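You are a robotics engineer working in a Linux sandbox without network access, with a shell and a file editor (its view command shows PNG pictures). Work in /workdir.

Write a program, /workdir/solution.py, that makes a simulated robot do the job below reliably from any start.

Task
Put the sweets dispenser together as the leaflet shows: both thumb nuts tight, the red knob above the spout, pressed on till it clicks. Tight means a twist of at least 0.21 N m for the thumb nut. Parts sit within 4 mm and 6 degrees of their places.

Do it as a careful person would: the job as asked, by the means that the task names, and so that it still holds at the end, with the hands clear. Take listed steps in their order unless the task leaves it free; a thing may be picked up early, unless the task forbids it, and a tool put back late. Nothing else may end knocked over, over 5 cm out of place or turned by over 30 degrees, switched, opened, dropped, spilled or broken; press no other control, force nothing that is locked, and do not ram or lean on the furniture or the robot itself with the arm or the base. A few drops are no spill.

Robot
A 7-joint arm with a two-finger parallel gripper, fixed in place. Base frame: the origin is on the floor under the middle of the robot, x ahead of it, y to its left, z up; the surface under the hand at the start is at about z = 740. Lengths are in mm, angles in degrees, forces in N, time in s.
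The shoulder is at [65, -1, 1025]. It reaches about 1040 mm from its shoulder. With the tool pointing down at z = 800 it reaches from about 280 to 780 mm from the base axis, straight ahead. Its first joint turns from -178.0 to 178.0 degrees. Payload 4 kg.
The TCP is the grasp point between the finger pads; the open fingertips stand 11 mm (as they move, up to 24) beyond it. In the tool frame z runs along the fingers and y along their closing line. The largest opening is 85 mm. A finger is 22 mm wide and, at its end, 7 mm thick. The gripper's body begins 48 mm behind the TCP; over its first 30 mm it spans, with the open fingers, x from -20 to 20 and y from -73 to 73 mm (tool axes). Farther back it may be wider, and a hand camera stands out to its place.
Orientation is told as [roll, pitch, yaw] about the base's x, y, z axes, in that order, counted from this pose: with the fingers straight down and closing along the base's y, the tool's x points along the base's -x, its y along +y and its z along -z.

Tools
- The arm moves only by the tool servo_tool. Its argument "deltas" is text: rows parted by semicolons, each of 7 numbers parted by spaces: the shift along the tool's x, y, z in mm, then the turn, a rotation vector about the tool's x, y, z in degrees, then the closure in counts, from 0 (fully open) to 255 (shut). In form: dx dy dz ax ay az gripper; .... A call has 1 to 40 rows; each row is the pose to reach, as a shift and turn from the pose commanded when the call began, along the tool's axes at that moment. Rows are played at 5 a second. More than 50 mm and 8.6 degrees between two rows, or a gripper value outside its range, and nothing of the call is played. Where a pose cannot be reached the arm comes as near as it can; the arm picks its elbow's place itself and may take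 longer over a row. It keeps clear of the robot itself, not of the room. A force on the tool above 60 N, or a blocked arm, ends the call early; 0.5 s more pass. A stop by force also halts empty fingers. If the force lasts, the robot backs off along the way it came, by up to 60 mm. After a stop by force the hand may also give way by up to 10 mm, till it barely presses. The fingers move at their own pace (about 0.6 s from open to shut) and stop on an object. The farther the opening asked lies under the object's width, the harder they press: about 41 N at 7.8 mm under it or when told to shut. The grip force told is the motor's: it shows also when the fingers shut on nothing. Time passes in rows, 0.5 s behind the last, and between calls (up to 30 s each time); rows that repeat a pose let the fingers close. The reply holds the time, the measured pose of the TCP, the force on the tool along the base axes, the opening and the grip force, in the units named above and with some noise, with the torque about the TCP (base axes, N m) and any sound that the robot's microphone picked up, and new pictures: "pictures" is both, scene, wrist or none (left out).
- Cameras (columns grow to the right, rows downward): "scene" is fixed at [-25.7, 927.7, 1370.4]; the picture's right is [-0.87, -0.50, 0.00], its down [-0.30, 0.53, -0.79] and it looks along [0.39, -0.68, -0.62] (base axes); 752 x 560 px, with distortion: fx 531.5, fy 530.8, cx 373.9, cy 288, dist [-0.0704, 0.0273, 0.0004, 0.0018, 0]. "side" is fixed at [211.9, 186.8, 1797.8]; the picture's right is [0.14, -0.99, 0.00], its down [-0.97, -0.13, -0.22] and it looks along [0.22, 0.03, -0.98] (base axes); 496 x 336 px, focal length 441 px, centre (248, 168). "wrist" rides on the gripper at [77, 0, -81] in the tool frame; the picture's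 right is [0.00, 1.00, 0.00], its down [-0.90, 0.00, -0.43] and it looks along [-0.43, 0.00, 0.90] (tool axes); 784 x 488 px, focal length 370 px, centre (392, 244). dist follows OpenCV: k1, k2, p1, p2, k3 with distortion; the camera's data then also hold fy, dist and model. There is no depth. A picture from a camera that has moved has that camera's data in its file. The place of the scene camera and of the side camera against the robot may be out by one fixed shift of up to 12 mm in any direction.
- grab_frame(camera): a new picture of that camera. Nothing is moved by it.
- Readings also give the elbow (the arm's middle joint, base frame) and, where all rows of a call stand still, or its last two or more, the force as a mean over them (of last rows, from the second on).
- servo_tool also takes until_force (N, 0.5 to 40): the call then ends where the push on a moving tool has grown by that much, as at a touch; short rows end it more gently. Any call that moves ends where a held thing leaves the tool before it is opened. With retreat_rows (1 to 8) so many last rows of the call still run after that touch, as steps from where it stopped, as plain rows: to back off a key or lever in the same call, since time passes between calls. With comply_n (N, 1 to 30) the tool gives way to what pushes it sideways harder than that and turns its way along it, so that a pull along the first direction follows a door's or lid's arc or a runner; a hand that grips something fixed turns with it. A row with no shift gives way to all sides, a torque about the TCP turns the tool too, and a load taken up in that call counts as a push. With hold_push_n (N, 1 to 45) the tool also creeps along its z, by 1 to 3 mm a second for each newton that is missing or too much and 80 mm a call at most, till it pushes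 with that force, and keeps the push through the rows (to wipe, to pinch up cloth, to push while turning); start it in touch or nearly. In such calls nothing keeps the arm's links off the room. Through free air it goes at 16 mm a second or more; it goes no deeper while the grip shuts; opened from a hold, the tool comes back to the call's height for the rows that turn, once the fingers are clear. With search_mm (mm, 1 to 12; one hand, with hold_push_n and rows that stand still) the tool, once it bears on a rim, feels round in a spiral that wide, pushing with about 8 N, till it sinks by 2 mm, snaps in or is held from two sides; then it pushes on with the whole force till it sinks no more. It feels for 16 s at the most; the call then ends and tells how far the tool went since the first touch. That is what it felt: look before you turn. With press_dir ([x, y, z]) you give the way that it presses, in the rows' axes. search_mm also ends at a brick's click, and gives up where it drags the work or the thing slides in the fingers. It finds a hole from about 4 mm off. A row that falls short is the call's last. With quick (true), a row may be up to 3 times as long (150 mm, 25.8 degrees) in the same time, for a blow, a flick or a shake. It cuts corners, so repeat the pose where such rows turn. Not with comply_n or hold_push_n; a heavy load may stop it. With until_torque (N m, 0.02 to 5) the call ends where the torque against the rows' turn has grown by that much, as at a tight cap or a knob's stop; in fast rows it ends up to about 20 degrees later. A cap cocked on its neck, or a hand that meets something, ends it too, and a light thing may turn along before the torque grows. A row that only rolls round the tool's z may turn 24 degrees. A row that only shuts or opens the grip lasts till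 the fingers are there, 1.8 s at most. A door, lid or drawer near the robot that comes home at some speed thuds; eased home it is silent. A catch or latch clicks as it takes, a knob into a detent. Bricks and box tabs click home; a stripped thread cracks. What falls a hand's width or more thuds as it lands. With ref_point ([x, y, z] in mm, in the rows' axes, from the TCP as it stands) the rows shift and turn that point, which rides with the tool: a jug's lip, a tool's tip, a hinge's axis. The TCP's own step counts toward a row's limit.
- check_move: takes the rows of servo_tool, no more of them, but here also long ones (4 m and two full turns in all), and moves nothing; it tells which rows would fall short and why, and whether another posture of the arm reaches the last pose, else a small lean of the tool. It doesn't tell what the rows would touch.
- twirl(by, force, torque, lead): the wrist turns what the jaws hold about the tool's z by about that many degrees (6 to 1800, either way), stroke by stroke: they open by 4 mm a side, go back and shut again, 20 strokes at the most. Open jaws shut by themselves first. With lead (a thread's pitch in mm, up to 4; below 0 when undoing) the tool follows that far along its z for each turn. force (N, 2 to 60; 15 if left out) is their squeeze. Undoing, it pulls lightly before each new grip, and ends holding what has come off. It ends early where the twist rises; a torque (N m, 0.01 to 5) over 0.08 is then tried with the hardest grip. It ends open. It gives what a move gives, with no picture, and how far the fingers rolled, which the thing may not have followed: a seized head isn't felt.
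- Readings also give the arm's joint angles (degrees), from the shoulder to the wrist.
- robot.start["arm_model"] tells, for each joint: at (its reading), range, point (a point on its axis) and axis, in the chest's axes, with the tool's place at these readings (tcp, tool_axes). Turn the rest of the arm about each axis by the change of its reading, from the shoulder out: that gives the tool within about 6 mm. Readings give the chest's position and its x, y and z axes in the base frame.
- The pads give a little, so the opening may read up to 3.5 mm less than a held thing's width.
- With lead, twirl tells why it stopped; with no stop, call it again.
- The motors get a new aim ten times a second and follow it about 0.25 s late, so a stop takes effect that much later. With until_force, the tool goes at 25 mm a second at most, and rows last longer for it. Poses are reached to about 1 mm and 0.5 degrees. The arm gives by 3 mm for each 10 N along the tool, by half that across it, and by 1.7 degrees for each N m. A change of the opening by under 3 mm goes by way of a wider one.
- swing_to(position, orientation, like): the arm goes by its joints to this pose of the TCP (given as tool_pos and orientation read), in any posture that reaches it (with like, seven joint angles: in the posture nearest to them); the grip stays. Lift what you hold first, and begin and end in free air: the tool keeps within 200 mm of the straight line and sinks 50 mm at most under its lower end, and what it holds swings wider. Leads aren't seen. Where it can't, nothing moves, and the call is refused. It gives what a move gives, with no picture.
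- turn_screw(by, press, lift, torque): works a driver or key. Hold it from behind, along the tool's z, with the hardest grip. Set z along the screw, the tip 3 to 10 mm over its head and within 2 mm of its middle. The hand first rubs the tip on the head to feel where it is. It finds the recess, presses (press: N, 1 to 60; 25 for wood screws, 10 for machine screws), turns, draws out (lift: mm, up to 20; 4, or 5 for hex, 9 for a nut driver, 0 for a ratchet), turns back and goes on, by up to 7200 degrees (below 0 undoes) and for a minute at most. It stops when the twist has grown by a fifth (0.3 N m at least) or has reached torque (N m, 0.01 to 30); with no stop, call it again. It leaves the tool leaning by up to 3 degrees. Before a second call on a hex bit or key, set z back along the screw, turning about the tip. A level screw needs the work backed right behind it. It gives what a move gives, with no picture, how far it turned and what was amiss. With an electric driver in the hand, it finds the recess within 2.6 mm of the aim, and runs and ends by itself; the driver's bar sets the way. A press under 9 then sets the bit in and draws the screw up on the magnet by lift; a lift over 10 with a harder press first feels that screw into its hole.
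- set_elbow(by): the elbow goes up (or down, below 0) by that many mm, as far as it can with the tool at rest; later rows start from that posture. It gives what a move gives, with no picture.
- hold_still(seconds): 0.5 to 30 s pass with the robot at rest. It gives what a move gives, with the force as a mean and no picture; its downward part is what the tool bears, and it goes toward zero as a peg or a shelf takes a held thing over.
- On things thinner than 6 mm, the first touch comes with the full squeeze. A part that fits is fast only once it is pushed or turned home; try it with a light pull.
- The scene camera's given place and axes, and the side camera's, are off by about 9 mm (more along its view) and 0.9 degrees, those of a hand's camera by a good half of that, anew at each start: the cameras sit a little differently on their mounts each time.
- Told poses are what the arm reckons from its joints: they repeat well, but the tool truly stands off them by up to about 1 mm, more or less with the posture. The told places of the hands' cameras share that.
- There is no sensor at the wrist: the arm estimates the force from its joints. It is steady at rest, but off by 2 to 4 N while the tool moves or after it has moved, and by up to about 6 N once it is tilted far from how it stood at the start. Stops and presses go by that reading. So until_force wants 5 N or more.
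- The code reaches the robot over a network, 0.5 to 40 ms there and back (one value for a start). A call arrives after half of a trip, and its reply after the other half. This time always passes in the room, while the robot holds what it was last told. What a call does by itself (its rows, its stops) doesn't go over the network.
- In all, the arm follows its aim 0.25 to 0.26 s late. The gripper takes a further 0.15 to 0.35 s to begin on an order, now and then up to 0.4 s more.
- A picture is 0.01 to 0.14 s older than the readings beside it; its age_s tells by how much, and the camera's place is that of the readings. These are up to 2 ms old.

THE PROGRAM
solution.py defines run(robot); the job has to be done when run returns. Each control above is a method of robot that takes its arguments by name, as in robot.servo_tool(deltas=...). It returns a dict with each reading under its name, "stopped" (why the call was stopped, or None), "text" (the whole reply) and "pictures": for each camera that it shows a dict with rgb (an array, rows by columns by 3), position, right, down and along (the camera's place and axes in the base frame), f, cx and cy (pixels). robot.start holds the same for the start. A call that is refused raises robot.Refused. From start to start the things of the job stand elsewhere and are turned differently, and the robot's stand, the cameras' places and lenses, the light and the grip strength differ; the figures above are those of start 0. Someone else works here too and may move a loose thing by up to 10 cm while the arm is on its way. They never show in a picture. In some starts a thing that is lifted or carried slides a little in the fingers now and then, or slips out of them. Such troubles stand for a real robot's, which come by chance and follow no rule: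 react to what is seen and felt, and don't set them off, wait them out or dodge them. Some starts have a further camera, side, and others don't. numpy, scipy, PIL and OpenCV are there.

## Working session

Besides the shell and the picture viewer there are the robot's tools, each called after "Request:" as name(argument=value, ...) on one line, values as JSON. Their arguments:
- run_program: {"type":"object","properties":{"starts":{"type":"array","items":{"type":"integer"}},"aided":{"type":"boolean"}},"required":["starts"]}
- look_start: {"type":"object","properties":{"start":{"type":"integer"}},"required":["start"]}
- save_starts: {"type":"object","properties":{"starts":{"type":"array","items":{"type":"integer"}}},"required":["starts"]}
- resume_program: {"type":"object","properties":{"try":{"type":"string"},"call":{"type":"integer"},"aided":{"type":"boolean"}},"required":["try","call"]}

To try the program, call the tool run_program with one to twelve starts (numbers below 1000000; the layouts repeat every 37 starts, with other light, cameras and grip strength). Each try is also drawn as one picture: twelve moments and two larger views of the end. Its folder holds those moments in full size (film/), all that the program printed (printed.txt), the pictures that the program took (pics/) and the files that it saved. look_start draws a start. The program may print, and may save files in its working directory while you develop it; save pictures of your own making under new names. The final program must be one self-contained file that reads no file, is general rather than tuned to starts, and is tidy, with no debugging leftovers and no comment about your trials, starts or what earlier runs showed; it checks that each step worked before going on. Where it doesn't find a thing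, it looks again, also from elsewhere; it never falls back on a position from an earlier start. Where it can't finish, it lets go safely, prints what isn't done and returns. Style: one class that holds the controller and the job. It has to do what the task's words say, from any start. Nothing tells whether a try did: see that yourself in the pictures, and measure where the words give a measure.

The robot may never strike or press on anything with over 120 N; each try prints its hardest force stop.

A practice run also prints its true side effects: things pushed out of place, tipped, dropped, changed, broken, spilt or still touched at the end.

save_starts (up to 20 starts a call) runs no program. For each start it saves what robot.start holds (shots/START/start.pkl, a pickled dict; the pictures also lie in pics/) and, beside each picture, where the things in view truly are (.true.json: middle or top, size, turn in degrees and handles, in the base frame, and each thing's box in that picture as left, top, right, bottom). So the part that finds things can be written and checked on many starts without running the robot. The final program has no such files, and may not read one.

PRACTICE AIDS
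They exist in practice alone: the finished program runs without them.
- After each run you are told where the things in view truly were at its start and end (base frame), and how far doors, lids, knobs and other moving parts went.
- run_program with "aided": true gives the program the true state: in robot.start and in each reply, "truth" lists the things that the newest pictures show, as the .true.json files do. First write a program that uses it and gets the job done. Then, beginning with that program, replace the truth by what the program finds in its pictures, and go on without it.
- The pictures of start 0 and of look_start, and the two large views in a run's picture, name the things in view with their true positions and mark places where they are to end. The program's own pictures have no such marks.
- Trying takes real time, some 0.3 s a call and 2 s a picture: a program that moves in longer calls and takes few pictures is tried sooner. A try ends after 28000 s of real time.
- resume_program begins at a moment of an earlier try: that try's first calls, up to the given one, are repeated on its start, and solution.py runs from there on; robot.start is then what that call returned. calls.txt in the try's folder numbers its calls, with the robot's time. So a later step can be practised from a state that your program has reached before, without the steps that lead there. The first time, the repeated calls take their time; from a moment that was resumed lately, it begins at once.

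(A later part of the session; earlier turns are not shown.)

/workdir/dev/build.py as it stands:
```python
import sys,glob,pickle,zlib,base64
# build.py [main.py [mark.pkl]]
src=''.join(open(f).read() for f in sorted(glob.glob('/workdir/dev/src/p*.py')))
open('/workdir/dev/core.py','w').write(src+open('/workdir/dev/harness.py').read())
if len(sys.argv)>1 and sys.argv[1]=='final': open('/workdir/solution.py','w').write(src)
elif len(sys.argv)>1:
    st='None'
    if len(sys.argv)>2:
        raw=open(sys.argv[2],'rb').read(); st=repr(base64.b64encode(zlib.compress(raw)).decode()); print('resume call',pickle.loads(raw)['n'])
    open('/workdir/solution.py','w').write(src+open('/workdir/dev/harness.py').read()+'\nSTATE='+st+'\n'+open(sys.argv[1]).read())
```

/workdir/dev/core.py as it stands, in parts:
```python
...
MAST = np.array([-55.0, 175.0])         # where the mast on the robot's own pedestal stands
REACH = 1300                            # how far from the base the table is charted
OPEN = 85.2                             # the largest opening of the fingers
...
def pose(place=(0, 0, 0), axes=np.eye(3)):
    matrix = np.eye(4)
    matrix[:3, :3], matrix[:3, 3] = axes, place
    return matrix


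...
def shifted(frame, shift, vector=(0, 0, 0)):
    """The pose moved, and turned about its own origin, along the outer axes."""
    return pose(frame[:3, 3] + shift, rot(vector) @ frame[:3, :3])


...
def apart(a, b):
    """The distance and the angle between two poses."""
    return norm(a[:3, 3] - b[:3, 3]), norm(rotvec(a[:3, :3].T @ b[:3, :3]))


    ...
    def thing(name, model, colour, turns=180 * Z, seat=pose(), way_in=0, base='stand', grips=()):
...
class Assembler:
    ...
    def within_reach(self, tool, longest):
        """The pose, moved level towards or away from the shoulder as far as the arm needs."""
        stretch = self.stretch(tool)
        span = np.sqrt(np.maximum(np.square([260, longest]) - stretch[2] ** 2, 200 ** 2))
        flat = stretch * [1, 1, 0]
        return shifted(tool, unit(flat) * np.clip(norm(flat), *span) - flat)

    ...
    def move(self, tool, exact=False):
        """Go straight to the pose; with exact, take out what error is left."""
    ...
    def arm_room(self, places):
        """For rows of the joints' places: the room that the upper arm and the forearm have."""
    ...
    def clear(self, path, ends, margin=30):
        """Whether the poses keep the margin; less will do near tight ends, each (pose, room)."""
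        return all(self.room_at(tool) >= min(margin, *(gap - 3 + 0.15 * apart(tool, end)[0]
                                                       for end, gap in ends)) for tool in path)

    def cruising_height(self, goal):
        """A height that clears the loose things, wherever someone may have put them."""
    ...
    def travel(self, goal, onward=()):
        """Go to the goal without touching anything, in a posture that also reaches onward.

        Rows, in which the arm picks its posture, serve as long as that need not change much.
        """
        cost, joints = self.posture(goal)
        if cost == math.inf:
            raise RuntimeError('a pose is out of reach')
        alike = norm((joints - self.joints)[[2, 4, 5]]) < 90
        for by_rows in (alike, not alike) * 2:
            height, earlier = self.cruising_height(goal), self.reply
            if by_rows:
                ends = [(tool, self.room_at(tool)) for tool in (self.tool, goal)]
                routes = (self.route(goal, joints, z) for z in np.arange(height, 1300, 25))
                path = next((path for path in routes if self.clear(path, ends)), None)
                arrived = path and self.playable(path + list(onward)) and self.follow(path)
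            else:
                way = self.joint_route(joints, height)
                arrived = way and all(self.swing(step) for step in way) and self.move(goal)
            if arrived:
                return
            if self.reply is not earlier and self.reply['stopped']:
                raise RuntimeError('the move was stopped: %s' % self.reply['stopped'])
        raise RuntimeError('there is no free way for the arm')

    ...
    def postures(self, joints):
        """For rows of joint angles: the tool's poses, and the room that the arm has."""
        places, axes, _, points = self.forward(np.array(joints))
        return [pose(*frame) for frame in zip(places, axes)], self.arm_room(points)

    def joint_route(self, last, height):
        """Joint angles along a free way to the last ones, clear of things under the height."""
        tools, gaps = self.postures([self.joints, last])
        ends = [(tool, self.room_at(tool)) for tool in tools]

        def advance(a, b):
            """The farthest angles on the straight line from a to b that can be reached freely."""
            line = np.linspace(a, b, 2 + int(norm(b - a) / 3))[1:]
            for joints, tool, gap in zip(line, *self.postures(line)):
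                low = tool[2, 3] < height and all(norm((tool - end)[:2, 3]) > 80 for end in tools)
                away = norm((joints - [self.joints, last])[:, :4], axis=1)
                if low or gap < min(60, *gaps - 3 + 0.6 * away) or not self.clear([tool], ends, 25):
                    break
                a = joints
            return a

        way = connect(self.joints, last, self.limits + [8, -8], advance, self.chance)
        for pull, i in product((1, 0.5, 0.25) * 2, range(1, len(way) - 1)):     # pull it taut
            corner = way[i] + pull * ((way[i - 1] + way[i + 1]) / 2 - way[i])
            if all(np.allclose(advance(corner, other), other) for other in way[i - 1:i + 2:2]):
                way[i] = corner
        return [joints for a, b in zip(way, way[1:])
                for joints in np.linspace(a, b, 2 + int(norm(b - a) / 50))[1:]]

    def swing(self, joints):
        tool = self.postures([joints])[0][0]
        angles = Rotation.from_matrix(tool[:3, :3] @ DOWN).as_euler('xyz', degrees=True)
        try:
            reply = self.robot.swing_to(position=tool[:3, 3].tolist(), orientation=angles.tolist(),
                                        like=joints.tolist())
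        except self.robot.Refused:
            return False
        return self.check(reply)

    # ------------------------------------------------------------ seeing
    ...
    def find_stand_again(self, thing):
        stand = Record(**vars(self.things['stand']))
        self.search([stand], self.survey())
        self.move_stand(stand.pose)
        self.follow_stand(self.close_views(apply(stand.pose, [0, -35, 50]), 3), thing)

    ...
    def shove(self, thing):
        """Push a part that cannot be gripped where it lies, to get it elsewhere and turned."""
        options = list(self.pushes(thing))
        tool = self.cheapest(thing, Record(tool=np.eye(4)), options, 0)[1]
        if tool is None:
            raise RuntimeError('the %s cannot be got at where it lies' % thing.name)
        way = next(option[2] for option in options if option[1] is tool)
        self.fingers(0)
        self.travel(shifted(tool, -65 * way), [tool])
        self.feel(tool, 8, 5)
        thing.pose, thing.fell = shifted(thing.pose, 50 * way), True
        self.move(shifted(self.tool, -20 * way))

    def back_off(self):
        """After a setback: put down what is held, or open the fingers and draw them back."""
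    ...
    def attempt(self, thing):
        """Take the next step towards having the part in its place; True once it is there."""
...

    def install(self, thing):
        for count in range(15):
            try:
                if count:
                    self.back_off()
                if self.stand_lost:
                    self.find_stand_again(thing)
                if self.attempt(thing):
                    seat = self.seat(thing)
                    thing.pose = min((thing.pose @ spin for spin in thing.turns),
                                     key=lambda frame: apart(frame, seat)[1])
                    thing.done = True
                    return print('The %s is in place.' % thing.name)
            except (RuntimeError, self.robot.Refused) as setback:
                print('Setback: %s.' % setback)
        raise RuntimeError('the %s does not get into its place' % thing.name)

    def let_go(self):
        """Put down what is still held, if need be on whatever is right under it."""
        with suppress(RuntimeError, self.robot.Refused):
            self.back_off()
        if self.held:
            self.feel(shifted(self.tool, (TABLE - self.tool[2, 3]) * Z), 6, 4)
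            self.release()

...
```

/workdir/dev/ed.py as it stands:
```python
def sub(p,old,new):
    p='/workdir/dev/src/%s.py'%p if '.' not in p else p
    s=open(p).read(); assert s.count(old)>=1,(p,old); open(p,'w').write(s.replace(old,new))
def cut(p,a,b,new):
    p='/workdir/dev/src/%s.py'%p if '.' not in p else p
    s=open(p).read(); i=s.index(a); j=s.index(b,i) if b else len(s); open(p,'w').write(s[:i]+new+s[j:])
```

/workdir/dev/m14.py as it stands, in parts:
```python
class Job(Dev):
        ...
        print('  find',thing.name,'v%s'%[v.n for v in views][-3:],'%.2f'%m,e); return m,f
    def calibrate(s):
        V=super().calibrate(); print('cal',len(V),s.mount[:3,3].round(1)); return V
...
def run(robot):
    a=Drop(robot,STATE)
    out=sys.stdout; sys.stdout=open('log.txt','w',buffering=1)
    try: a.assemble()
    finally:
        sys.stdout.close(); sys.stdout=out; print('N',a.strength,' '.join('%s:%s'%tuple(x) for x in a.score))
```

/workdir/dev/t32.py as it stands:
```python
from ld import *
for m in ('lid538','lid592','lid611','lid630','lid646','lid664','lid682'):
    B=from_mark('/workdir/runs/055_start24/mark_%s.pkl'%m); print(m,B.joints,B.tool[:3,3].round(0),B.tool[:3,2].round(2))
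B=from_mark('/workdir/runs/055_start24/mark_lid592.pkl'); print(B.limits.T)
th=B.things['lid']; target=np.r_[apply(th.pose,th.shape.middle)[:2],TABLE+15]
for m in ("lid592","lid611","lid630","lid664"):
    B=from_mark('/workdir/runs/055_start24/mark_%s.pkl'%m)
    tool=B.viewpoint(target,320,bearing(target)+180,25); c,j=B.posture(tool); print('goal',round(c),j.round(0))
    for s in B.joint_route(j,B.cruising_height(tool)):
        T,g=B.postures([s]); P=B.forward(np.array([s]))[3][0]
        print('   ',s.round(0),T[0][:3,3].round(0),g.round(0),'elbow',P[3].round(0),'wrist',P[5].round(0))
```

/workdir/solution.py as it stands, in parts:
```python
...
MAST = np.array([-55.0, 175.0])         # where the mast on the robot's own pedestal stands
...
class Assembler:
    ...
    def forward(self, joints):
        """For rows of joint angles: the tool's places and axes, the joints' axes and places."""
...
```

```bash
cd /workdir/dev; cat > e.py <<'EOF'
from ed import *
sub('p1',"REACH = 1300 ","HEAD = np.array([0.0, 145.0, 1520.0])   # the middle of what that mast carries\nREACH = 1300 ")
sub('p3',"""        alike = norm((joints - self.joints)[[2, 4, 5]]) < 90
        for by_rows in (alike, not alike) * 2:
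""","""        alike, refused = norm((joints - self.joints)[[2, 4, 5]]) < 90, []
        for by_rows in (True, False, False, True) if alike else (False, False, True, False):
""")
sub('p3',"""                way = self.joint_route(joints, height)
                arrived = way and all(self.swing(step) for step in way) and self.move(goal)
""","""                way = self.joint_route(joints, height, refused)
                arrived = way and all(self.swing(step, refused) for step in way) and self.move(goal)
""")
sub('p3',"""        return [pose(*frame) for frame in zip(places, axes)], self.arm_room(points)
""","""        links = np.vstack([np.linspace(points[:, 5], end, 7) for end in (points[:, 3], places)])
        gaps = np.minimum(self.arm_room(points), norm(links - HEAD, axis=2).min(0) - 80)
        return [pose(*frame) for frame in zip(places, axes)], gaps
""")
sub('p3',"""    def joint_route(self, last, height):
        \"\"\"Joint angles along a free way to the last ones, clear of things under the height.\"\"\"
        tools, gaps = self.postures([self.joints, last])
""","""    def joint_route(self, last, height, refused):
        \"\"\"Joint angles along a free way to the last ones, clear of things under the height.

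        The way also goes round the joint angles that the robot has refused.
        \"\"\"
        if any(norm(last - other) < 1 for other in refused):
            return []
        tools, gaps = self.postures([self.joints, last])
""")
sub('p3',"""                if low or gap < min(60, *gaps - 3 + 0.6 * away) or not self.clear([tool], ends, 25):
                    break
""","""                if (low or gap < min(60, *gaps - 3 + 0.6 * away) or not self.clear([tool], ends, 25)
                        or any(norm(joints - other) < min(25, *away) for other in refused)):
                    break
""")
sub('p3',"""    def swing(self, joints):
""","""    def swing(self, joints, refused):
        \"\"\"Go to the joint angles; if the robot will not, add them to the refused ones.\"\"\"
""")
sub('p3',"""        except self.robot.Refused:
            return False
""","""        except self.robot.Refused:
            refused.append(joints)
            return False
""")
cut('p6',"    def install","    def let_go",'''    def install(self, thing):
        """Work on a part till it is in its place, backing off after each setback."""
        upset = False
        for _ in range(15):
            try:
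                if upset:
                    self.back_off()
                if self.stand_lost:
                    self.find_stand_again(thing)
                thing.done, upset = self.attempt(thing), False
            except (RuntimeError, self.robot.Refused) as setback:
                print('Setback: %s.' % setback)
                upset = True
            if thing.done:
                seat = self.seat(thing)
                thing.pose = min((thing.pose @ spin for spin in thing.turns),
                                 key=lambda frame: apart(frame, seat)[1])
                return print('The %s is in place.' % thing.name)
        raise RuntimeError('the %s does not get into its place' % thing.name)

''')
sub('p5',"""        self.move(shifted(self.tool, -20 * way))
""","""        self.move(shifted(self.tool, -20 * way))
        self.move(self.within_reach(self.tool @ pose(-50 * Z), 728))
""")
sub('t32.py',"B.cruising_height(tool))","B.cruising_height(tool),[])")
sub('t32.py','("lid592","lid611"','("lid611"')
EOF
python3 e.py; python3 build.py; awk 'length>100{print FILENAME":"FNR": "$0}' src/p*.py; time OMP_NUM_THREADS=1 python3 t32.py | tail -n +10 | cut -c1-75; cat t18.py
```

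```text
goal 2 [ 33.  11.  -0. 115.   4.  29.  -8.]
    [-102.  -14.  -91.   69.   80.  -54.  -94.] [ 565.  322. 1583.] [39.] e
    [-103.   -7.  -90.   64.   73.  -54.  -94.] [ 529.  241. 1690.] [50.] e
    [-97.  -4. -88.  66.  71. -50. -92.] [ 526.  215. 1704.] [62.] elbow [ 
    [-87.  -3. -85.  72.  71. -43. -87.] [ 548.  225. 1669.] [68.] elbow [ 
    [-74.  -2. -79.  79.  68. -34. -79.] [ 573.  240. 1616.] [73.] elbow [ 
    [-55.  -1. -67.  87.  60. -22. -67.] [ 606.  233. 1543.] [84.] elbow [ 
    [-30.   2. -48.  96.  45.  -7. -50.] [ 643.  218. 1400.] [105.] elbow [
    [-14.   4. -36. 100.  35.   1. -40.] [ 643.  220. 1290.] [115.] elbow [
    [  1.   7. -25. 105.  25.  10. -29.] [ 612.  230. 1173.] [119.] elbow [
    [ 17.   9. -12. 110.  15.  19. -19.] [ 548.  241. 1059.] [117.] elbow [
    [ 33.  11.  -0. 115.   4.  29.  -8.] [457. 243. 969.] [108.] elbow [ 13
goal 2 [ 33.  11.  -0. 115.   4.  29.  -8.]
    [-101.    4.  -88.   53.   92.  -72.  -80.] [ 432.  183. 1702.] [105.] 
    [-80.   5. -74.  63.  78. -56. -69.] [ 493.  163. 1724.] [119.] elbow [
    [-58.   6. -60.  73.  64. -40. -57.] [ 583.  142. 1677.] [124.] elbow [
    [-36.   7. -45.  84.  49. -23. -45.] [ 671.  149. 1544.] [131.] elbow [
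    [-13.   9. -30.  94.  35.  -6. -33.] [ 696.  188. 1346.] [133.] elbow [
    [ 10.  10. -15. 105.  19.  11. -20.] [ 622.  231. 1133.] [127.] elbow [
    [ 33.  11.  -0. 115.   4.  29.  -8.] [457. 243. 969.] [108.] elbow [ 13
goal 2 [ 33.  11.  -0. 115.   4.  29.  -8.]
    [ -97.  -33. -105.   79.  124.  -79. -100.] [ 428.  432. 1106.] [45.] e
    [-100.  -34. -107.   78.  122.  -78. -104.] [ 439.  442. 1094.] [53.] e
    [-106.  -33. -111.   77.  123.  -80. -107.] [ 453.  425. 1092.] [69.] e
    [-113.  -28. -117.   76.  129.  -84. -108.] [ 458.  370. 1120.] [84.] e
    [-120.  -19. -121.   75.  138.  -89. -107.] [ 450.  291. 1166.] [75.] e
    [-127.   -9. -125.   75.  147.  -94. -104.] [ 428.  203. 1210.] [65.] e
    [-114.   -4. -114.   84.  139.  -83.  -94.] [ 429.  234. 1226.] [64.] e
    [-100.   -1. -103.   90.  129.  -74.  -87.] [ 430.  276. 1245.] [75.] e
    [-86.  -1. -94.  94. 119. -66. -82.] [ 431.  323. 1269.] [81.] elbow [ 
    [-70.  -1. -84.  97. 107. -57. -76.] [ 445.  362. 1307.] [83.] elbow [ 
    [-51.  -0. -69. 100.  89. -42. -65.] [ 492.  368. 1354.] [91.] elbow [ 
    [-26.   3. -49. 104.  64. -22. -49.] [ 573.  319. 1331.] [108.] elbow [
    [-12.   5. -37. 107.  49. -10. -39.] [ 601.  286. 1258.] [116.] elbow [
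    [  3.   7. -25. 110.  35.   3. -29.] [ 595.  263. 1161.] [119.] elbow [
    [ 18.   9. -13. 112.  19.  16. -18.] [ 545.  248. 1054.] [116.] elbow [
    [ 33.  11.  -0. 115.   4.  29.  -8.] [457. 243. 969.] [108.] elbow [ 13
from ld import *
for f in sys.argv[1:]:
    B=from_mark('/workdir/runs/'+f+'.pkl'); k=B.things['knob']
    t=time.time(); p=B.plan_fitting(k)
    if p is None: print(f,'no plan'); continue
    tool=p.start@p.grip.tool; hover=tool@pose(-110*Z); c,j=B.posture(hover)
    print(f,'cost %.0f'%p.cost,'now',B.joints.round(0),'hover',j.round(0),'%.0f'%c)
    B.opening=p.grip.opening
    h=B.cruising_height(hover)
    for _ in range(2): t=time.time(); st=B.joint_route(j,h); print('  to hover',len(st),'%.1fs'%(time.time()-t))
    B.held=k; B.hold=inv(p.grip.tool); B.opening=33; B.tool=shifted(tool,30*Z); B.joints=B.posture(B.tool)[1]
    spin=inv(B.seat(k))@p.goal; goal=B.seat_tool(spin,k.way_in+30); c,j=B.posture(goal); print('  goal',j.round(0),'%.0f'%c)
    h=B.cruising_height(goal)
    for _ in range(2): t=time.time(); st=B.joint_route(j,h); print('  to seat',len(st),'%.1fs'%(time.time()-t),st and [x[:3,3].round(0).astype(int).tolist() for x in B.postures(st)[0]])
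real	0m42.307s
user	0m41.786s
sys	0m0.328s
```

```bash
cd /workdir/dev; cat > e.py <<'EOF'
from ed import *
sub('p3',"norm(joints - other) < min(25, *away) for other in refused","norm(joints - other) < 20 for other in refused")
for m in ('m11.py','m14.py'):
    sub(m,"    def calibrate(s):","""    near=1e9
    def note(s,reply):
        r=super().note(reply)
        if hasattr(s,'home'):
            P=s.forward(s.joints[None])[3][0]; d=norm(np.vstack([np.linspace(P[i],P[i+2],20) for i in (1,3)])[:,:2]-MAST,axis=1).min(); s.near=min(s.near,d)
            if d<80: print('   MAST %.0f'%d,s.joints.round(0),s.tool[:3,3].round(0))
        return r
    def calibrate(s):""")
sub('m14.py',"print('N',a.strength,","print('mast %.0f'%a.near,'N',a.strength,")
sub('m11.py',"'N',a.strength,","'mast %.0f'%a.near,'N',a.strength,")
EOF
python3 e.py; sed -i "s/^PLAN=.*/PLAN=[('dish',1),('housing',0),('wheel',0),('hopper',0),('knob',2),('baffle',1),('lid',4)]/" m14.py; python3 build.py m14.py; python3 -c "import ast;ast.parse(open('/workdir/solution.py').read())"
```

```text
(no output)
```

Request:
run_program(starts=[24,5,19,26], aided=true)

```text
start 24: the program ran to its end; ended at 1112 s after 726 calls; force stops 0; side effects: none; picture: runs/059_start24/film.png
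truly, at the start (base frame, mm): catch dish middle [162.0, 356.0, 751.0], turned -116.0 degrees; wheel housing middle [50.0, 505.0, 766.0], turned -46.0 degrees; paddle wheel middle [-10.0, 613.0, 759.0], turned -38.0 degrees; sweets hopper middle [164.0, 727.0, 797.0], turned 56.0 degrees; hopper baffle middle [720.0, 267.0, 770.0], turned 126.0 degrees; hopper lid middle [389.0, 265.0, 754.0], turned -116.0 degrees; sweets ticket middle [467.0, 108.0, 770.0], turned -9.0 degrees; thumb nut middle [-61.0, 547.0, 747.0], turned -13.0 degrees; thumb nut middle [502.0, 398.0, 747.0], turned -11.0 degrees; dispenser knob middle [590.0, 148.0, 752.0], turned -100.0 degrees; ticket rest middle [467.0, 110.0, 748.0], turned -9.0 degrees; dispenser stand middle [287.0, 457.0, 808.0], turned -45.0 degrees; leaflet middle [587.0, 612.0, 873.0], turned -49.0 degrees
truly, at the end (base frame, mm): catch dish middle [249.0, 419.0, 761.0], turned -45.0 degrees; wheel housing middle [318.0, 488.0, 836.0], turned -45.0 degrees; paddle wheel middle [312.0, 482.0, 840.0], turned -46.0 degrees; sweets hopper middle [319.0, 489.0, 921.0], turned 135.0 degrees; hopper baffle middle [319.0, 489.0, 938.0], turned 135.0 degrees; hopper lid middle [319.0, 489.0, 984.0], turned -45.0 degrees; sweets ticket middle [467.0, 108.0, 770.0], turned -9.0 degrees; thumb nut middle [-61.0, 547.0, 747.0], turned -13.0 degrees; thumb nut middle [502.0, 398.0, 747.0], turned -11.0 degrees; dispenser knob middle [285.0, 456.0, 840.0], turned 134.0 degrees; dispenser stand middle [287.0, 457.0, 808.0], turned -45.0 degrees; leaflet middle [587.0, 612.0, 873.0], turned -49.0 degrees
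mast 115 N 22.0 dish:1 knob:1 knob:1 baffle:1 lid:1 lid:1 lid:1 lid:1

start 5: the program ran to its end; ended at 1125 s after 746 calls; force stops 0; side effects: w disp knob on the floor; picture: runs/059_start5/film.png
truly, at the start (base frame, mm): catch dish middle [225.0, 350.0, 751.0], turned 129.0 degrees; wheel housing middle [370.0, 211.0, 766.0], turned -173.0 degrees; paddle wheel middle [234.0, 540.0, 759.0], turned -24.0 degrees; sweets hopper middle [337.0, 745.0, 797.0], turned -6.0 degrees; hopper baffle middle [669.0, 334.0, 770.0], turned 58.0 degrees; hopper lid middle [571.0, 183.0, 754.0], turned -12.0 degrees; sweets ticket middle [701.0, 53.0, 770.0], turned -48.0 degrees; thumb nut middle [184.0, 450.0, 747.0], turned -6.0 degrees; thumb nut middle [714.0, 269.0, 747.0], turned 32.0 degrees; dispenser knob middle [587.0, 15.0, 752.0], turned -47.0 degrees; dispenser stand middle [429.0, 386.0, 808.0], turned -45.0 degrees
truly, at the end (base frame, mm): catch dish middle [389.0, 348.0, 761.0], turned 135.0 degrees; wheel housing middle [459.0, 418.0, 836.0], turned 135.0 degrees; paddle wheel middle [452.0, 411.0, 840.0], turned -45.0 degrees; sweets hopper middle [459.0, 418.0, 921.0], turned -45.0 degrees; hopper baffle middle [459.0, 418.0, 938.0], turned 135.0 degrees; hopper lid middle [459.0, 418.0, 984.0], turned -45.0 degrees; sweets ticket middle [701.0, 53.0, 770.0], turned -48.0 degrees; thumb nut middle [184.0, 450.0, 747.0], turned -6.0 degrees; thumb nut middle [714.0, 269.0, 747.0], turned 32.0 degrees; dispenser knob middle [279.0, 282.0, 12.0], turned 91.0 degrees; dispenser stand middle [429.0, 386.0, 808.0], turned -45.0 degrees; leaflet middle [684.0, 578.0, 873.0], turned -43.0 degrees
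mast 129 N 42.0 dish:1 knob:1 FAIL:knob baffle:1 lid:1 lid:1 lid:1 lid:1

start 19: the program ran to its end; ended at 1156 s after 736 calls; force stops 0; side effects: none; picture: runs/059_start19/film.png
truly, at the start (base frame, mm): catch dish middle [322.0, 5.0, 751.0], turned 143.0 degrees; wheel housing middle [641.0, 65.0, 766.0], turned 145.0 degrees; paddle wheel middle [331.0, 187.0, 759.0], turned -70.0 degrees; sweets hopper middle [559.0, 180.0, 797.0], turned 15.0 degrees; hopper baffle middle [470.0, -240.0, 770.0], turned -111.0 degrees; hopper lid middle [639.0, -64.0, 754.0], turned -93.0 degrees; sweets ticket middle [325.0, -432.0, 770.0], turned -70.0 degrees; thumb nut middle [330.0, -112.0, 747.0], turned 27.0 degrees; thumb nut middle [559.0, -204.0, 747.0], turned -4.0 degrees; dispenser knob middle [596.0, -360.0, 752.0], turned -179.0 degrees; ticket rest middle [327.0, -431.0, 748.0], turned -70.0 degrees
truly, at the end (base frame, mm): catch dish middle [421.0, -29.0, 761.0], turned -90.0 degrees; wheel housing middle [521.0, -30.0, 836.0], turned 90.0 degrees; paddle wheel middle [512.0, -29.0, 840.0], turned -90.0 degrees; sweets hopper middle [520.0, -30.0, 921.0], turned -90.0 degrees; hopper baffle middle [520.0, -29.0, 938.0], turned -90.0 degrees; hopper lid middle [520.0, -30.0, 984.0], turned -90.0 degrees; sweets ticket middle [325.0, -432.0, 770.0], turned -70.0 degrees; thumb nut middle [330.0, -112.0, 747.0], turned 27.0 degrees; thumb nut middle [559.0, -204.0, 747.0], turned -4.0 degrees; dispenser knob middle [474.0, -30.0, 840.0], turned -90.0 degrees; dispenser stand middle [477.0, -30.0, 808.0], turned -90.0 degrees; leaflet middle [804.0, -53.0, 873.0], turned -91.0 degrees
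mast 162 N 37.4 dish:1 knob:1 knob:1 baffle:1 lid:1 lid:1 lid:1 lid:1

start 26: the program ran to its end; ended at 1270 s after 814 calls; force stops 0; side effects: w disp lid was dropped, not set down; w disp dish was dropped, not set down; picture: runs/059_start26/film.png
truly, at the start (base frame, mm): catch dish middle [460.0, 261.0, 751.0], turned -131.0 degrees; wheel housing middle [226.0, 315.0, 766.0], turned 30.0 degrees; paddle wheel middle [72.0, 584.0, 759.0], turned -28.0 degrees; sweets hopper middle [235.0, 720.0, 797.0], turned 131.0 degrees; hopper baffle middle [700.0, 134.0, 770.0], turned -29.0 degrees; hopper lid middle [552.0, 378.0, 754.0], turned -178.0 degrees; sweets ticket middle [516.0, 60.0, 770.0], turned -73.0 degrees; thumb nut middle [67.0, 712.0, 747.0], turned 39.0 degrees; thumb nut middle [471.0, 143.0, 747.0], turned -39.0 degrees; dispenser knob middle [303.0, 256.0, 752.0], turned 161.0 degrees; ticket rest middle [518.0, 61.0, 748.0], turned -73.0 degrees
truly, at the end (base frame, mm): catch dish middle [285.0, 383.0, 761.0], turned 135.0 degrees; wheel housing middle [354.0, 453.0, 836.0], turned -45.0 degrees; paddle wheel middle [347.0, 448.0, 840.0], turned -45.0 degrees; sweets hopper middle [353.0, 453.0, 921.0], turned 135.0 degrees; hopper baffle middle [353.0, 454.0, 938.0], turned -45.0 degrees; hopper lid middle [354.0, 453.0, 984.0], turned 135.0 degrees; sweets ticket middle [516.0, 60.0, 770.0], turned -73.0 degrees; thumb nut middle [67.0, 712.0, 747.0], turned 39.0 degrees; thumb nut middle [471.0, 143.0, 747.0], turned -39.0 degrees; dispenser knob middle [320.0, 421.0, 840.0], turned -45.0 degrees; dispenser stand middle [323.0, 422.0, 808.0], turned -45.0 degrees; leaflet middle [564.0, 684.0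, 873.0], turned -46.0 degrees
mast 96 N 26.6 dish:1 knob:1 knob:2 baffle:1 lid:1 lid:1 lid:1 lid:1
```

```bash
cd /workdir/dev; python3 build.py final; wc /workdir/solution.py; python3 -m py_compile /workdir/solution.py && echo ok; sed -n 1,330p /workdir/solution.py
```

```text
 1707 10761 87255 /workdir/solution.py
ok
"""Put the sweets dispenser together with a 7-joint arm and its wrist camera.

Every part has a model of convex solids.  The models' edges are fitted to the
pictures to find the parts, on the table and in the fingers; their solids keep
the hand clear of things.  Lengths are in mm and angles in degrees; a pose is a
4 x 4 matrix.
"""
import math
from contextlib import suppress
from functools import lru_cache
from itertools import islice, product
from operator import itemgetter
from types import SimpleNamespace as Record

import cv2
import numpy as np
from numpy.linalg import inv, norm
from scipy.spatial import ConvexHull
from scipy.spatial.transform import Rotation

X, Y, Z = np.eye(3)
DOWN = np.diag([-1.0, 1.0, -1.0])       # the tool's axes at orientation [0, 0, 0]
TABLE = 740.0
MAST = np.array([-55.0, 175.0])         # where the mast on the robot's own pedestal stands
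HEAD = np.array([0.0, 145.0, 1520.0])   # the middle of what that mast carries
REACH = 1300                            # how far from the base the table is charted
OPEN = 85.2                             # the largest opening of the fingers
STROKE = 33.0                           # how far the hand can roll either way beside the hopper
SNUG = 0.14                             # the twist in N m that tells that a nut bears on the hopper
TIGHT = 0.24                            # the twist that proves it tight, if the fingers can give it
FIRM = 0.38                             # the twist to which the nuts are tightened
LEANING = np.array([[1, 0, 0, 0], [0, 0.9962, -0.0872, 0],     # the ticket's pose in its rest
                    [0, 0.0872, 0.9962, 5], [0, 0, 0, 1]])
WIDE = (12, 8, 6, 4, 3, 2, 2)           # how far edges are looked for, in pixels, round by round
NARROW = (6, 4, 3, 2, 2)
SURVEYS = ((600, 25), (500, 10), (700, 30), (600, 15))  # radii and tilts of looks along the table
CAMERA = np.array([[0, -0.9031, -0.4295, 77],   # the wrist camera's pose in the tool frame
                   [1, 0, 0, 0], [0, -0.4295, 0.9031, -81], [0, 0, 0, 1]])

first, second = itemgetter(0), itemgetter(1)


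# ---------------------------------------------------------------- poses

def rot(vector):
    return Rotation.from_rotvec(vector, degrees=True).as_matrix()


def rotvec(matrix):
    return Rotation.from_matrix(matrix).as_rotvec(degrees=True)


def unit(vectors):
    return vectors / np.maximum(norm(vectors, axis=-1, keepdims=True), 1e-12)


def wrap(angle, period=360):
    return (angle + period / 2) % period - period / 2


def pose(place=(0, 0, 0), axes=np.eye(3)):
    matrix = np.eye(4)
    matrix[:3, :3], matrix[:3, 3] = axes, place
    return matrix


def turn(vector):
    return pose(axes=rot(vector))


def shifted(frame, shift, vector=(0, 0, 0)):
    """The pose moved, and turned about its own origin, along the outer axes."""
    return pose(frame[:3, 3] + shift, rot(vector) @ frame[:3, :3])


def apply(frame, points):
    return np.asarray(points, float) @ frame[:3, :3].T + frame[:3, 3]


def apart(a, b):
    """The distance and the angle between two poses."""
    return norm(a[:3, 3] - b[:3, 3]), norm(rotvec(a[:3, :3].T @ b[:3, :3]))


def between(a, b, step=40.0, angle=7.0):
    """Evenly spaced poses on the straight way from a to b, without a."""
    shift, vector = b[:3, 3] - a[:3, 3], rotvec(b[:3, :3] @ a[:3, :3].T)
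    count = max(1, math.ceil(max(norm(shift) / step, norm(vector) / angle)))
    return [shifted(a, shift * i / count, vector * i / count) for i in range(1, count + 1)]


def bearing(vector):
    return math.degrees(math.atan2(vector[1], vector[0]))


def slant(vector):
    """The angle between a unit vector and the upward vertical."""
    return math.degrees(math.acos(max(-1, min(1, vector[2]))))


def lean_and_yaw(tool):
    """Split the tool's orientation into a yaw with the fingers down, followed by a lean."""
    axis = np.cross(-Z, tool[:3, 2])
    lean = unit(axis) * math.degrees(math.atan2(norm(axis), -tool[2, 2]))
    return lean, bearing((rot(-lean) @ tool[:3, :3] @ DOWN)[:, 0])


def connect(start, last, limits, advance, chance):
    """The corners of a way from start to last, found by growing a random tree from either end.

    advance(a, b) tells how far the straight line from a to b is free.  Gives [] if there is none.
    """
    trees, aim = ([[start]], [[last]]), last    # a tree holds the ways from its root
    for count in range(400):
        for tree in trees[::(-1) ** count]:
            way = min(tree, key=lambda way: norm(way[-1] - aim))
            aim = advance(way[-1], aim)
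            tree.append(way + [aim])
        if np.allclose(trees[0][-1][-1], trees[1][-1][-1]):
            return trees[0][-1] + trees[1][-1][-2::-1]
        aim = start + chance.random() * (last - start) + chance.normal(0, 10 + count / 8, len(last))
        aim = np.clip(aim, *limits.T)
    return []


# ---------------------------------------------------------------- solids

def box(x0, x1, y0, y1, z0, z1):
    return np.array(list(product((x0, x1), (y0, y1), (z0, z1))), float)


def level(outline, height, axis=2):
    return np.insert(np.array(outline, float), axis, height, axis=1)


def prism(outline, low, high, axis=2):
    return np.vstack([level(outline, low, axis), level(outline, high, axis)])


def circle(radius, x=0.0, corners=24):
    angles = np.arange(corners) * 2 * np.pi / corners
    return np.c_[x + radius * np.cos(angles), radius * np.sin(angles)]


def rectangle(x, y):
    return np.array([[-x, -y], [x, -y], [x, y], [-x, y]], float)


def rounded(x, y, radius):
    arc = circle(radius)[:7] + [x - radius, y - radius]
    return np.vstack([arc, arc[::-1] * [-1, 1], -arc, arc[::-1] * [1, -1]])


def mirrored(*solids, axis=0):
    return [s * np.where(np.arange(3) == axis, sign, 1) for s in solids for sign in (1, -1)]


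def walls(x, y, thickness, low, high):
    return (mirrored(box(x - thickness, x, -y, y, low, high))
            + mirrored(box(-x, x, y - thickness, y, low, high), axis=1))


def body(solids):
    """The face planes of convex solids, and where each solid's planes begin."""
    planes = [np.unique(ConvexHull(s).equations.round(5), axis=0) for s in solids]
    return np.vstack(planes), np.cumsum([0] + [len(p) for p in planes[:-1]])


def outside(solid_body, points):
    """How far the points lie outside the body at least; below zero they are inside."""
    planes, starts = solid_body
    return np.maximum.reduceat(points @ planes[:, :3].T + planes[:, 3], starts, axis=1).min(1)


def hidden(solid_body, points, eye):
    """Which points the body hides from the eye."""
    planes, starts = solid_body
    a, b = points @ planes[:, :3].T + planes[:, 3], planes[:, :3] @ eye + planes[:, 3]
    cut = a / np.where(np.abs(a - b) < 1e-9, 1e-9, a - b)
    enter = np.maximum.reduceat(np.where(a > 0, np.where(b > 0, 2, cut), 0), starts, axis=1)
    leave = np.minimum.reduceat(np.where((a <= 0) & (b > 0), cut, 1), starts, axis=1)
    return (enter < leave).any(1)


def dotted(a, b, gap, *more):
    """Rows of a point and the direction along the line from a to b, each followed by more."""
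    count = max(1, round(norm(b - a) / gap))
    return [np.r_[(a + (b - a) * (i + 0.5) / count, unit(b - a)) + more] for i in range(count)]


def edge_rows(solids, gap):
    """Points along the solids' edges, with the direction and the two faces' normals."""
    rows = []
    for solid in solids:
        hull = ConvexHull(solid)
        for face, side in product(range(len(hull.simplices)), range(3)):
            other = hull.neighbors[face, side]
            normals = hull.equations[face, :3], hull.equations[other, :3]
            if other > face and normals[0] @ normals[1] < 0.9999:
                rows += dotted(*solid[np.delete(hull.simplices[face], side)], gap, *normals)
    return np.array(rows)


def shape(solids, lines=(), plain=(), clear=(), bulk=None, gap=2.5):
    """A model: solids with edges, drawn lines, solids without edges and see-through solids.

    The hand keeps clear of all these solids or, if it is given, of the bulk.
    """
    opaque, whole = body([*solids, *plain]), bulk or [*solids, *plain, *clear]
    rows = edge_rows(solids, gap)
    rows = rows[np.sort(np.unique(rows[:, :3].round(1), axis=0, return_index=True)[1])]
    points, along, left, right = np.split(rows, 4, axis=1)
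    angles = (np.arange(24)[:, None, None] + 0.37) * np.pi / 12
    ring = np.cos(angles) * left + np.sin(angles) * np.cross(along, left)
    free = np.array([outside(opaque, points + 0.2 * ray) > 1e-3 for ray in ring])
    smooth = (left * right).sum(1) > 0.93       # such an edge shows only as an outline
    rows = np.c_[points, along, unit((ring * free[..., None]).sum(0)),
                 rows[:, 6:] * smooth[:, None]]
    rows = list(rows[free.any(0) & (smooth | (np.abs(free.sum(0) - 12) > 1))])
    for line in lines:
        for a, b in zip(line, np.roll(line, 1, 0)):
            rows += dotted(a, b, gap, Z if a[2] > 1 else -Z, np.zeros(6))
    points, along, out, left, right = np.split(np.array(rows), 5, axis=1)
    rim = np.vstack([edge_rows(whole, 3 * gap)[:, :3], *whole])
    rim = rim[np.unique((rim / 3).round(), axis=0, return_index=True)[1]]
    middle = (rim.min(0) + rim.max(0)) / 2
    return Record(points=points, along=along, out=out, left=left, right=right, opaque=opaque,
                  solids=[*solids, *plain], whole=body(whole), rim=rim, middle=middle,
                  radius=norm(rim - middle, axis=1).max())


def room(shape_a, pose_a, shape_b, pose_b):
    """How much room there is between two posed shapes at least."""
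    frame = inv(pose_b) @ pose_a
    rough = outside(shape_b.whole, apply(frame, [shape_a.middle]))[0] - shape_a.radius
    if rough > 60:
        return rough
    return min(outside(shape_b.whole, apply(frame, shape_a.rim)).min(),
               outside(shape_a.whole, apply(inv(frame), shape_b.rim)).min())


# ---------------------------------------------------------------- the hand and the things

def fingertip(opening):
    """How far the fingertips stand beyond the TCP."""
    return math.sqrt(57.5 ** 2 - (37 - (OPEN - opening) / 2) ** 2) - 33.5


@lru_cache(maxsize=None)
def hand_shape(opening):
    """The gripper with its camera and the wrist, in the tool frame."""
    y, tip, share = opening / 2, fingertip(opening), opening / OPEN
    knuckle = -64 - 24 * share
    pad = box(-11, 11, y, y + 7.5, tip - 38, tip)
    back = box(-8, 8, y + 7, y + 14.5, tip - 38, tip - 4)
    finger = np.vstack([box(-12, 12, y + 6, y + 16, tip - 40, tip - 32),
                        box(-14, 14, y + 16, y + 31, tip - 58, tip - 46)])
    links = np.vstack([box(-19.5, 19.5, y + 18, y + 31, tip - 58, tip - 45),
                       box(-19.5, 19.5, 7, 63 + 10 * share, knuckle - 7, knuckle + 7),
                       box(-19.5, 19.5, 7, 37, -95, -70)])
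    mounts = [box(62, 102, -20, 20, -115, -75), box(30, 85, -47, 47, -160, -110),
              box(-62, -30, -18, 18, -125, -81)]
    wrist = [prism(circle(38, corners=12), -140, -78), prism(circle(49, corners=12), -360, -140)]
    return shape(mirrored(pad, axis=1), plain=mirrored(back, finger, links, axis=1),
                 clear=mounts + wrist, gap=4)


def stand_shape():
    """Origin on the table under the pocket, x along the posts, the spout towards -y."""
    return shape([box(-40, 40, -40, 40, 10.2, 70), *walls(40, 40, 8.5, 70, 78.9),
                  *[w - 98 * Y for w in walls(49.9, 30.4, 3.3, 10.2, 15.7)],
                  *mirrored(prism(circle(7.9, 97), 10.2, 123.3),
                            prism(circle(2.9, 97), 123.3, 134.2))],
                 lines=[level(rectangle(20, 20), 70),
                        level(rectangle(113.2, 86.8) - [0, 43.8], 10.2)],
                 plain=[box(-115, 115, -132.5, 44.5, 0, 10.2), box(-22, 22, -71, -38, 38, 60)])


def dish_shape():
    return shape([prism(rounded(44.7, 25.2, 9.2), 2.7, 21.2)],
                 lines=[level(rounded(43.5, 24, 8), 21.2)], plain=[box(-40, 40, -21, 21, 0, 3)],
                 bulk=[*walls(45, 25.5, 2, 0, 21.2), box(-45, 45, -25.5, 25.5, 0, 2.5)])


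def housing_shape():
    """The slots for the wheel's shaft are in the walls at +y and -y."""
    side = prism([[25, 0], [29, 0], [29, 53], [27, 53], [25, 49.8]], -29, 29, 1)
    cheek = prism([[4.5, 0], [25, 0], [25, 53], [7.8, 53], [4.5, 46.7]], 25, 29, 1)
    sill = box(-5.5, 5.5, 25, 29, 0, 25.5)
    return shape(mirrored(side, *mirrored(cheek, axis=1)) + mirrored(sill, axis=1), gap=2)


def wheel_shape():
    """Origin amid the paddles, one of them upright, the long end of the shaft towards -y."""
    half = np.array([[21, -20.5], [21, 20.5], [18, 23.5], [-18, 23.5]])
    blade = prism(np.vstack([half, -half]), -1.55, 1.55)
    shaft = np.vstack([prism(circle(4), -50.2, 33, 1), prism(circle(2.5), -52.2, -50.2, 1)])
    return shape([blade @ rot(angle * Y) for angle in (30, 90, 150)] + [shaft], gap=1.5)


def hopper_shape():
    return shape(walls(29, 29, 3, 0, 12)
                 + mirrored(box(29, 109.9, -20, 20, 0, 4.8), box(43, 52, -12, 12, 40, 45)),
                 lines=[*mirrored(level(circle(3.75, 97, 16), 4.8)),
                        level(rectangle(54.8, 28.7), 114), level(rectangle(52.5, 26.4), 114)],
                 clear=[box(-55, 55, -29, 29, 12, 39), *walls(55, 29, 2.5, 39, 114.6)])


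def baffle_shape():
    roof = prism([[-20, 0], [20, 0], [20, 2.6], [0, 16], [-20, 2.6]], -24.5, 24.5, 1)
    return shape([roof, box(-50.5, 50.5, -5, 5, 0, 6), prism(circle(3.7), 5, 39.5),
                  box(-6.6, 6.6, -11.6, 11.6, 38.5, 59.7)], gap=2)


def lid_shape():
    return shape([box(-56.7, 56.7, -30.6, 30.6, 9, 11.7), *walls(41, 7.2, 3.5, 11.7, 27.9)],
                 plain=[box(-51, 51, -25, 25, 0, 9)], gap=2)


def nut_shape():
    return shape([prism(circle(13), 3.3, 14.8), prism(circle(10), 0, 3.3)],
                 lines=[level(circle(3.1, corners=12), z) for z in (0, 14.8)],
                 bulk=[prism(circle(13), 0, 14.8)])


def knob_shape():
    """The bore opens at z = 0."""
    return shape([prism(circle(16.4), 0.2, 23.4)], lines=[level(circle(4.2), 0.2)])
```

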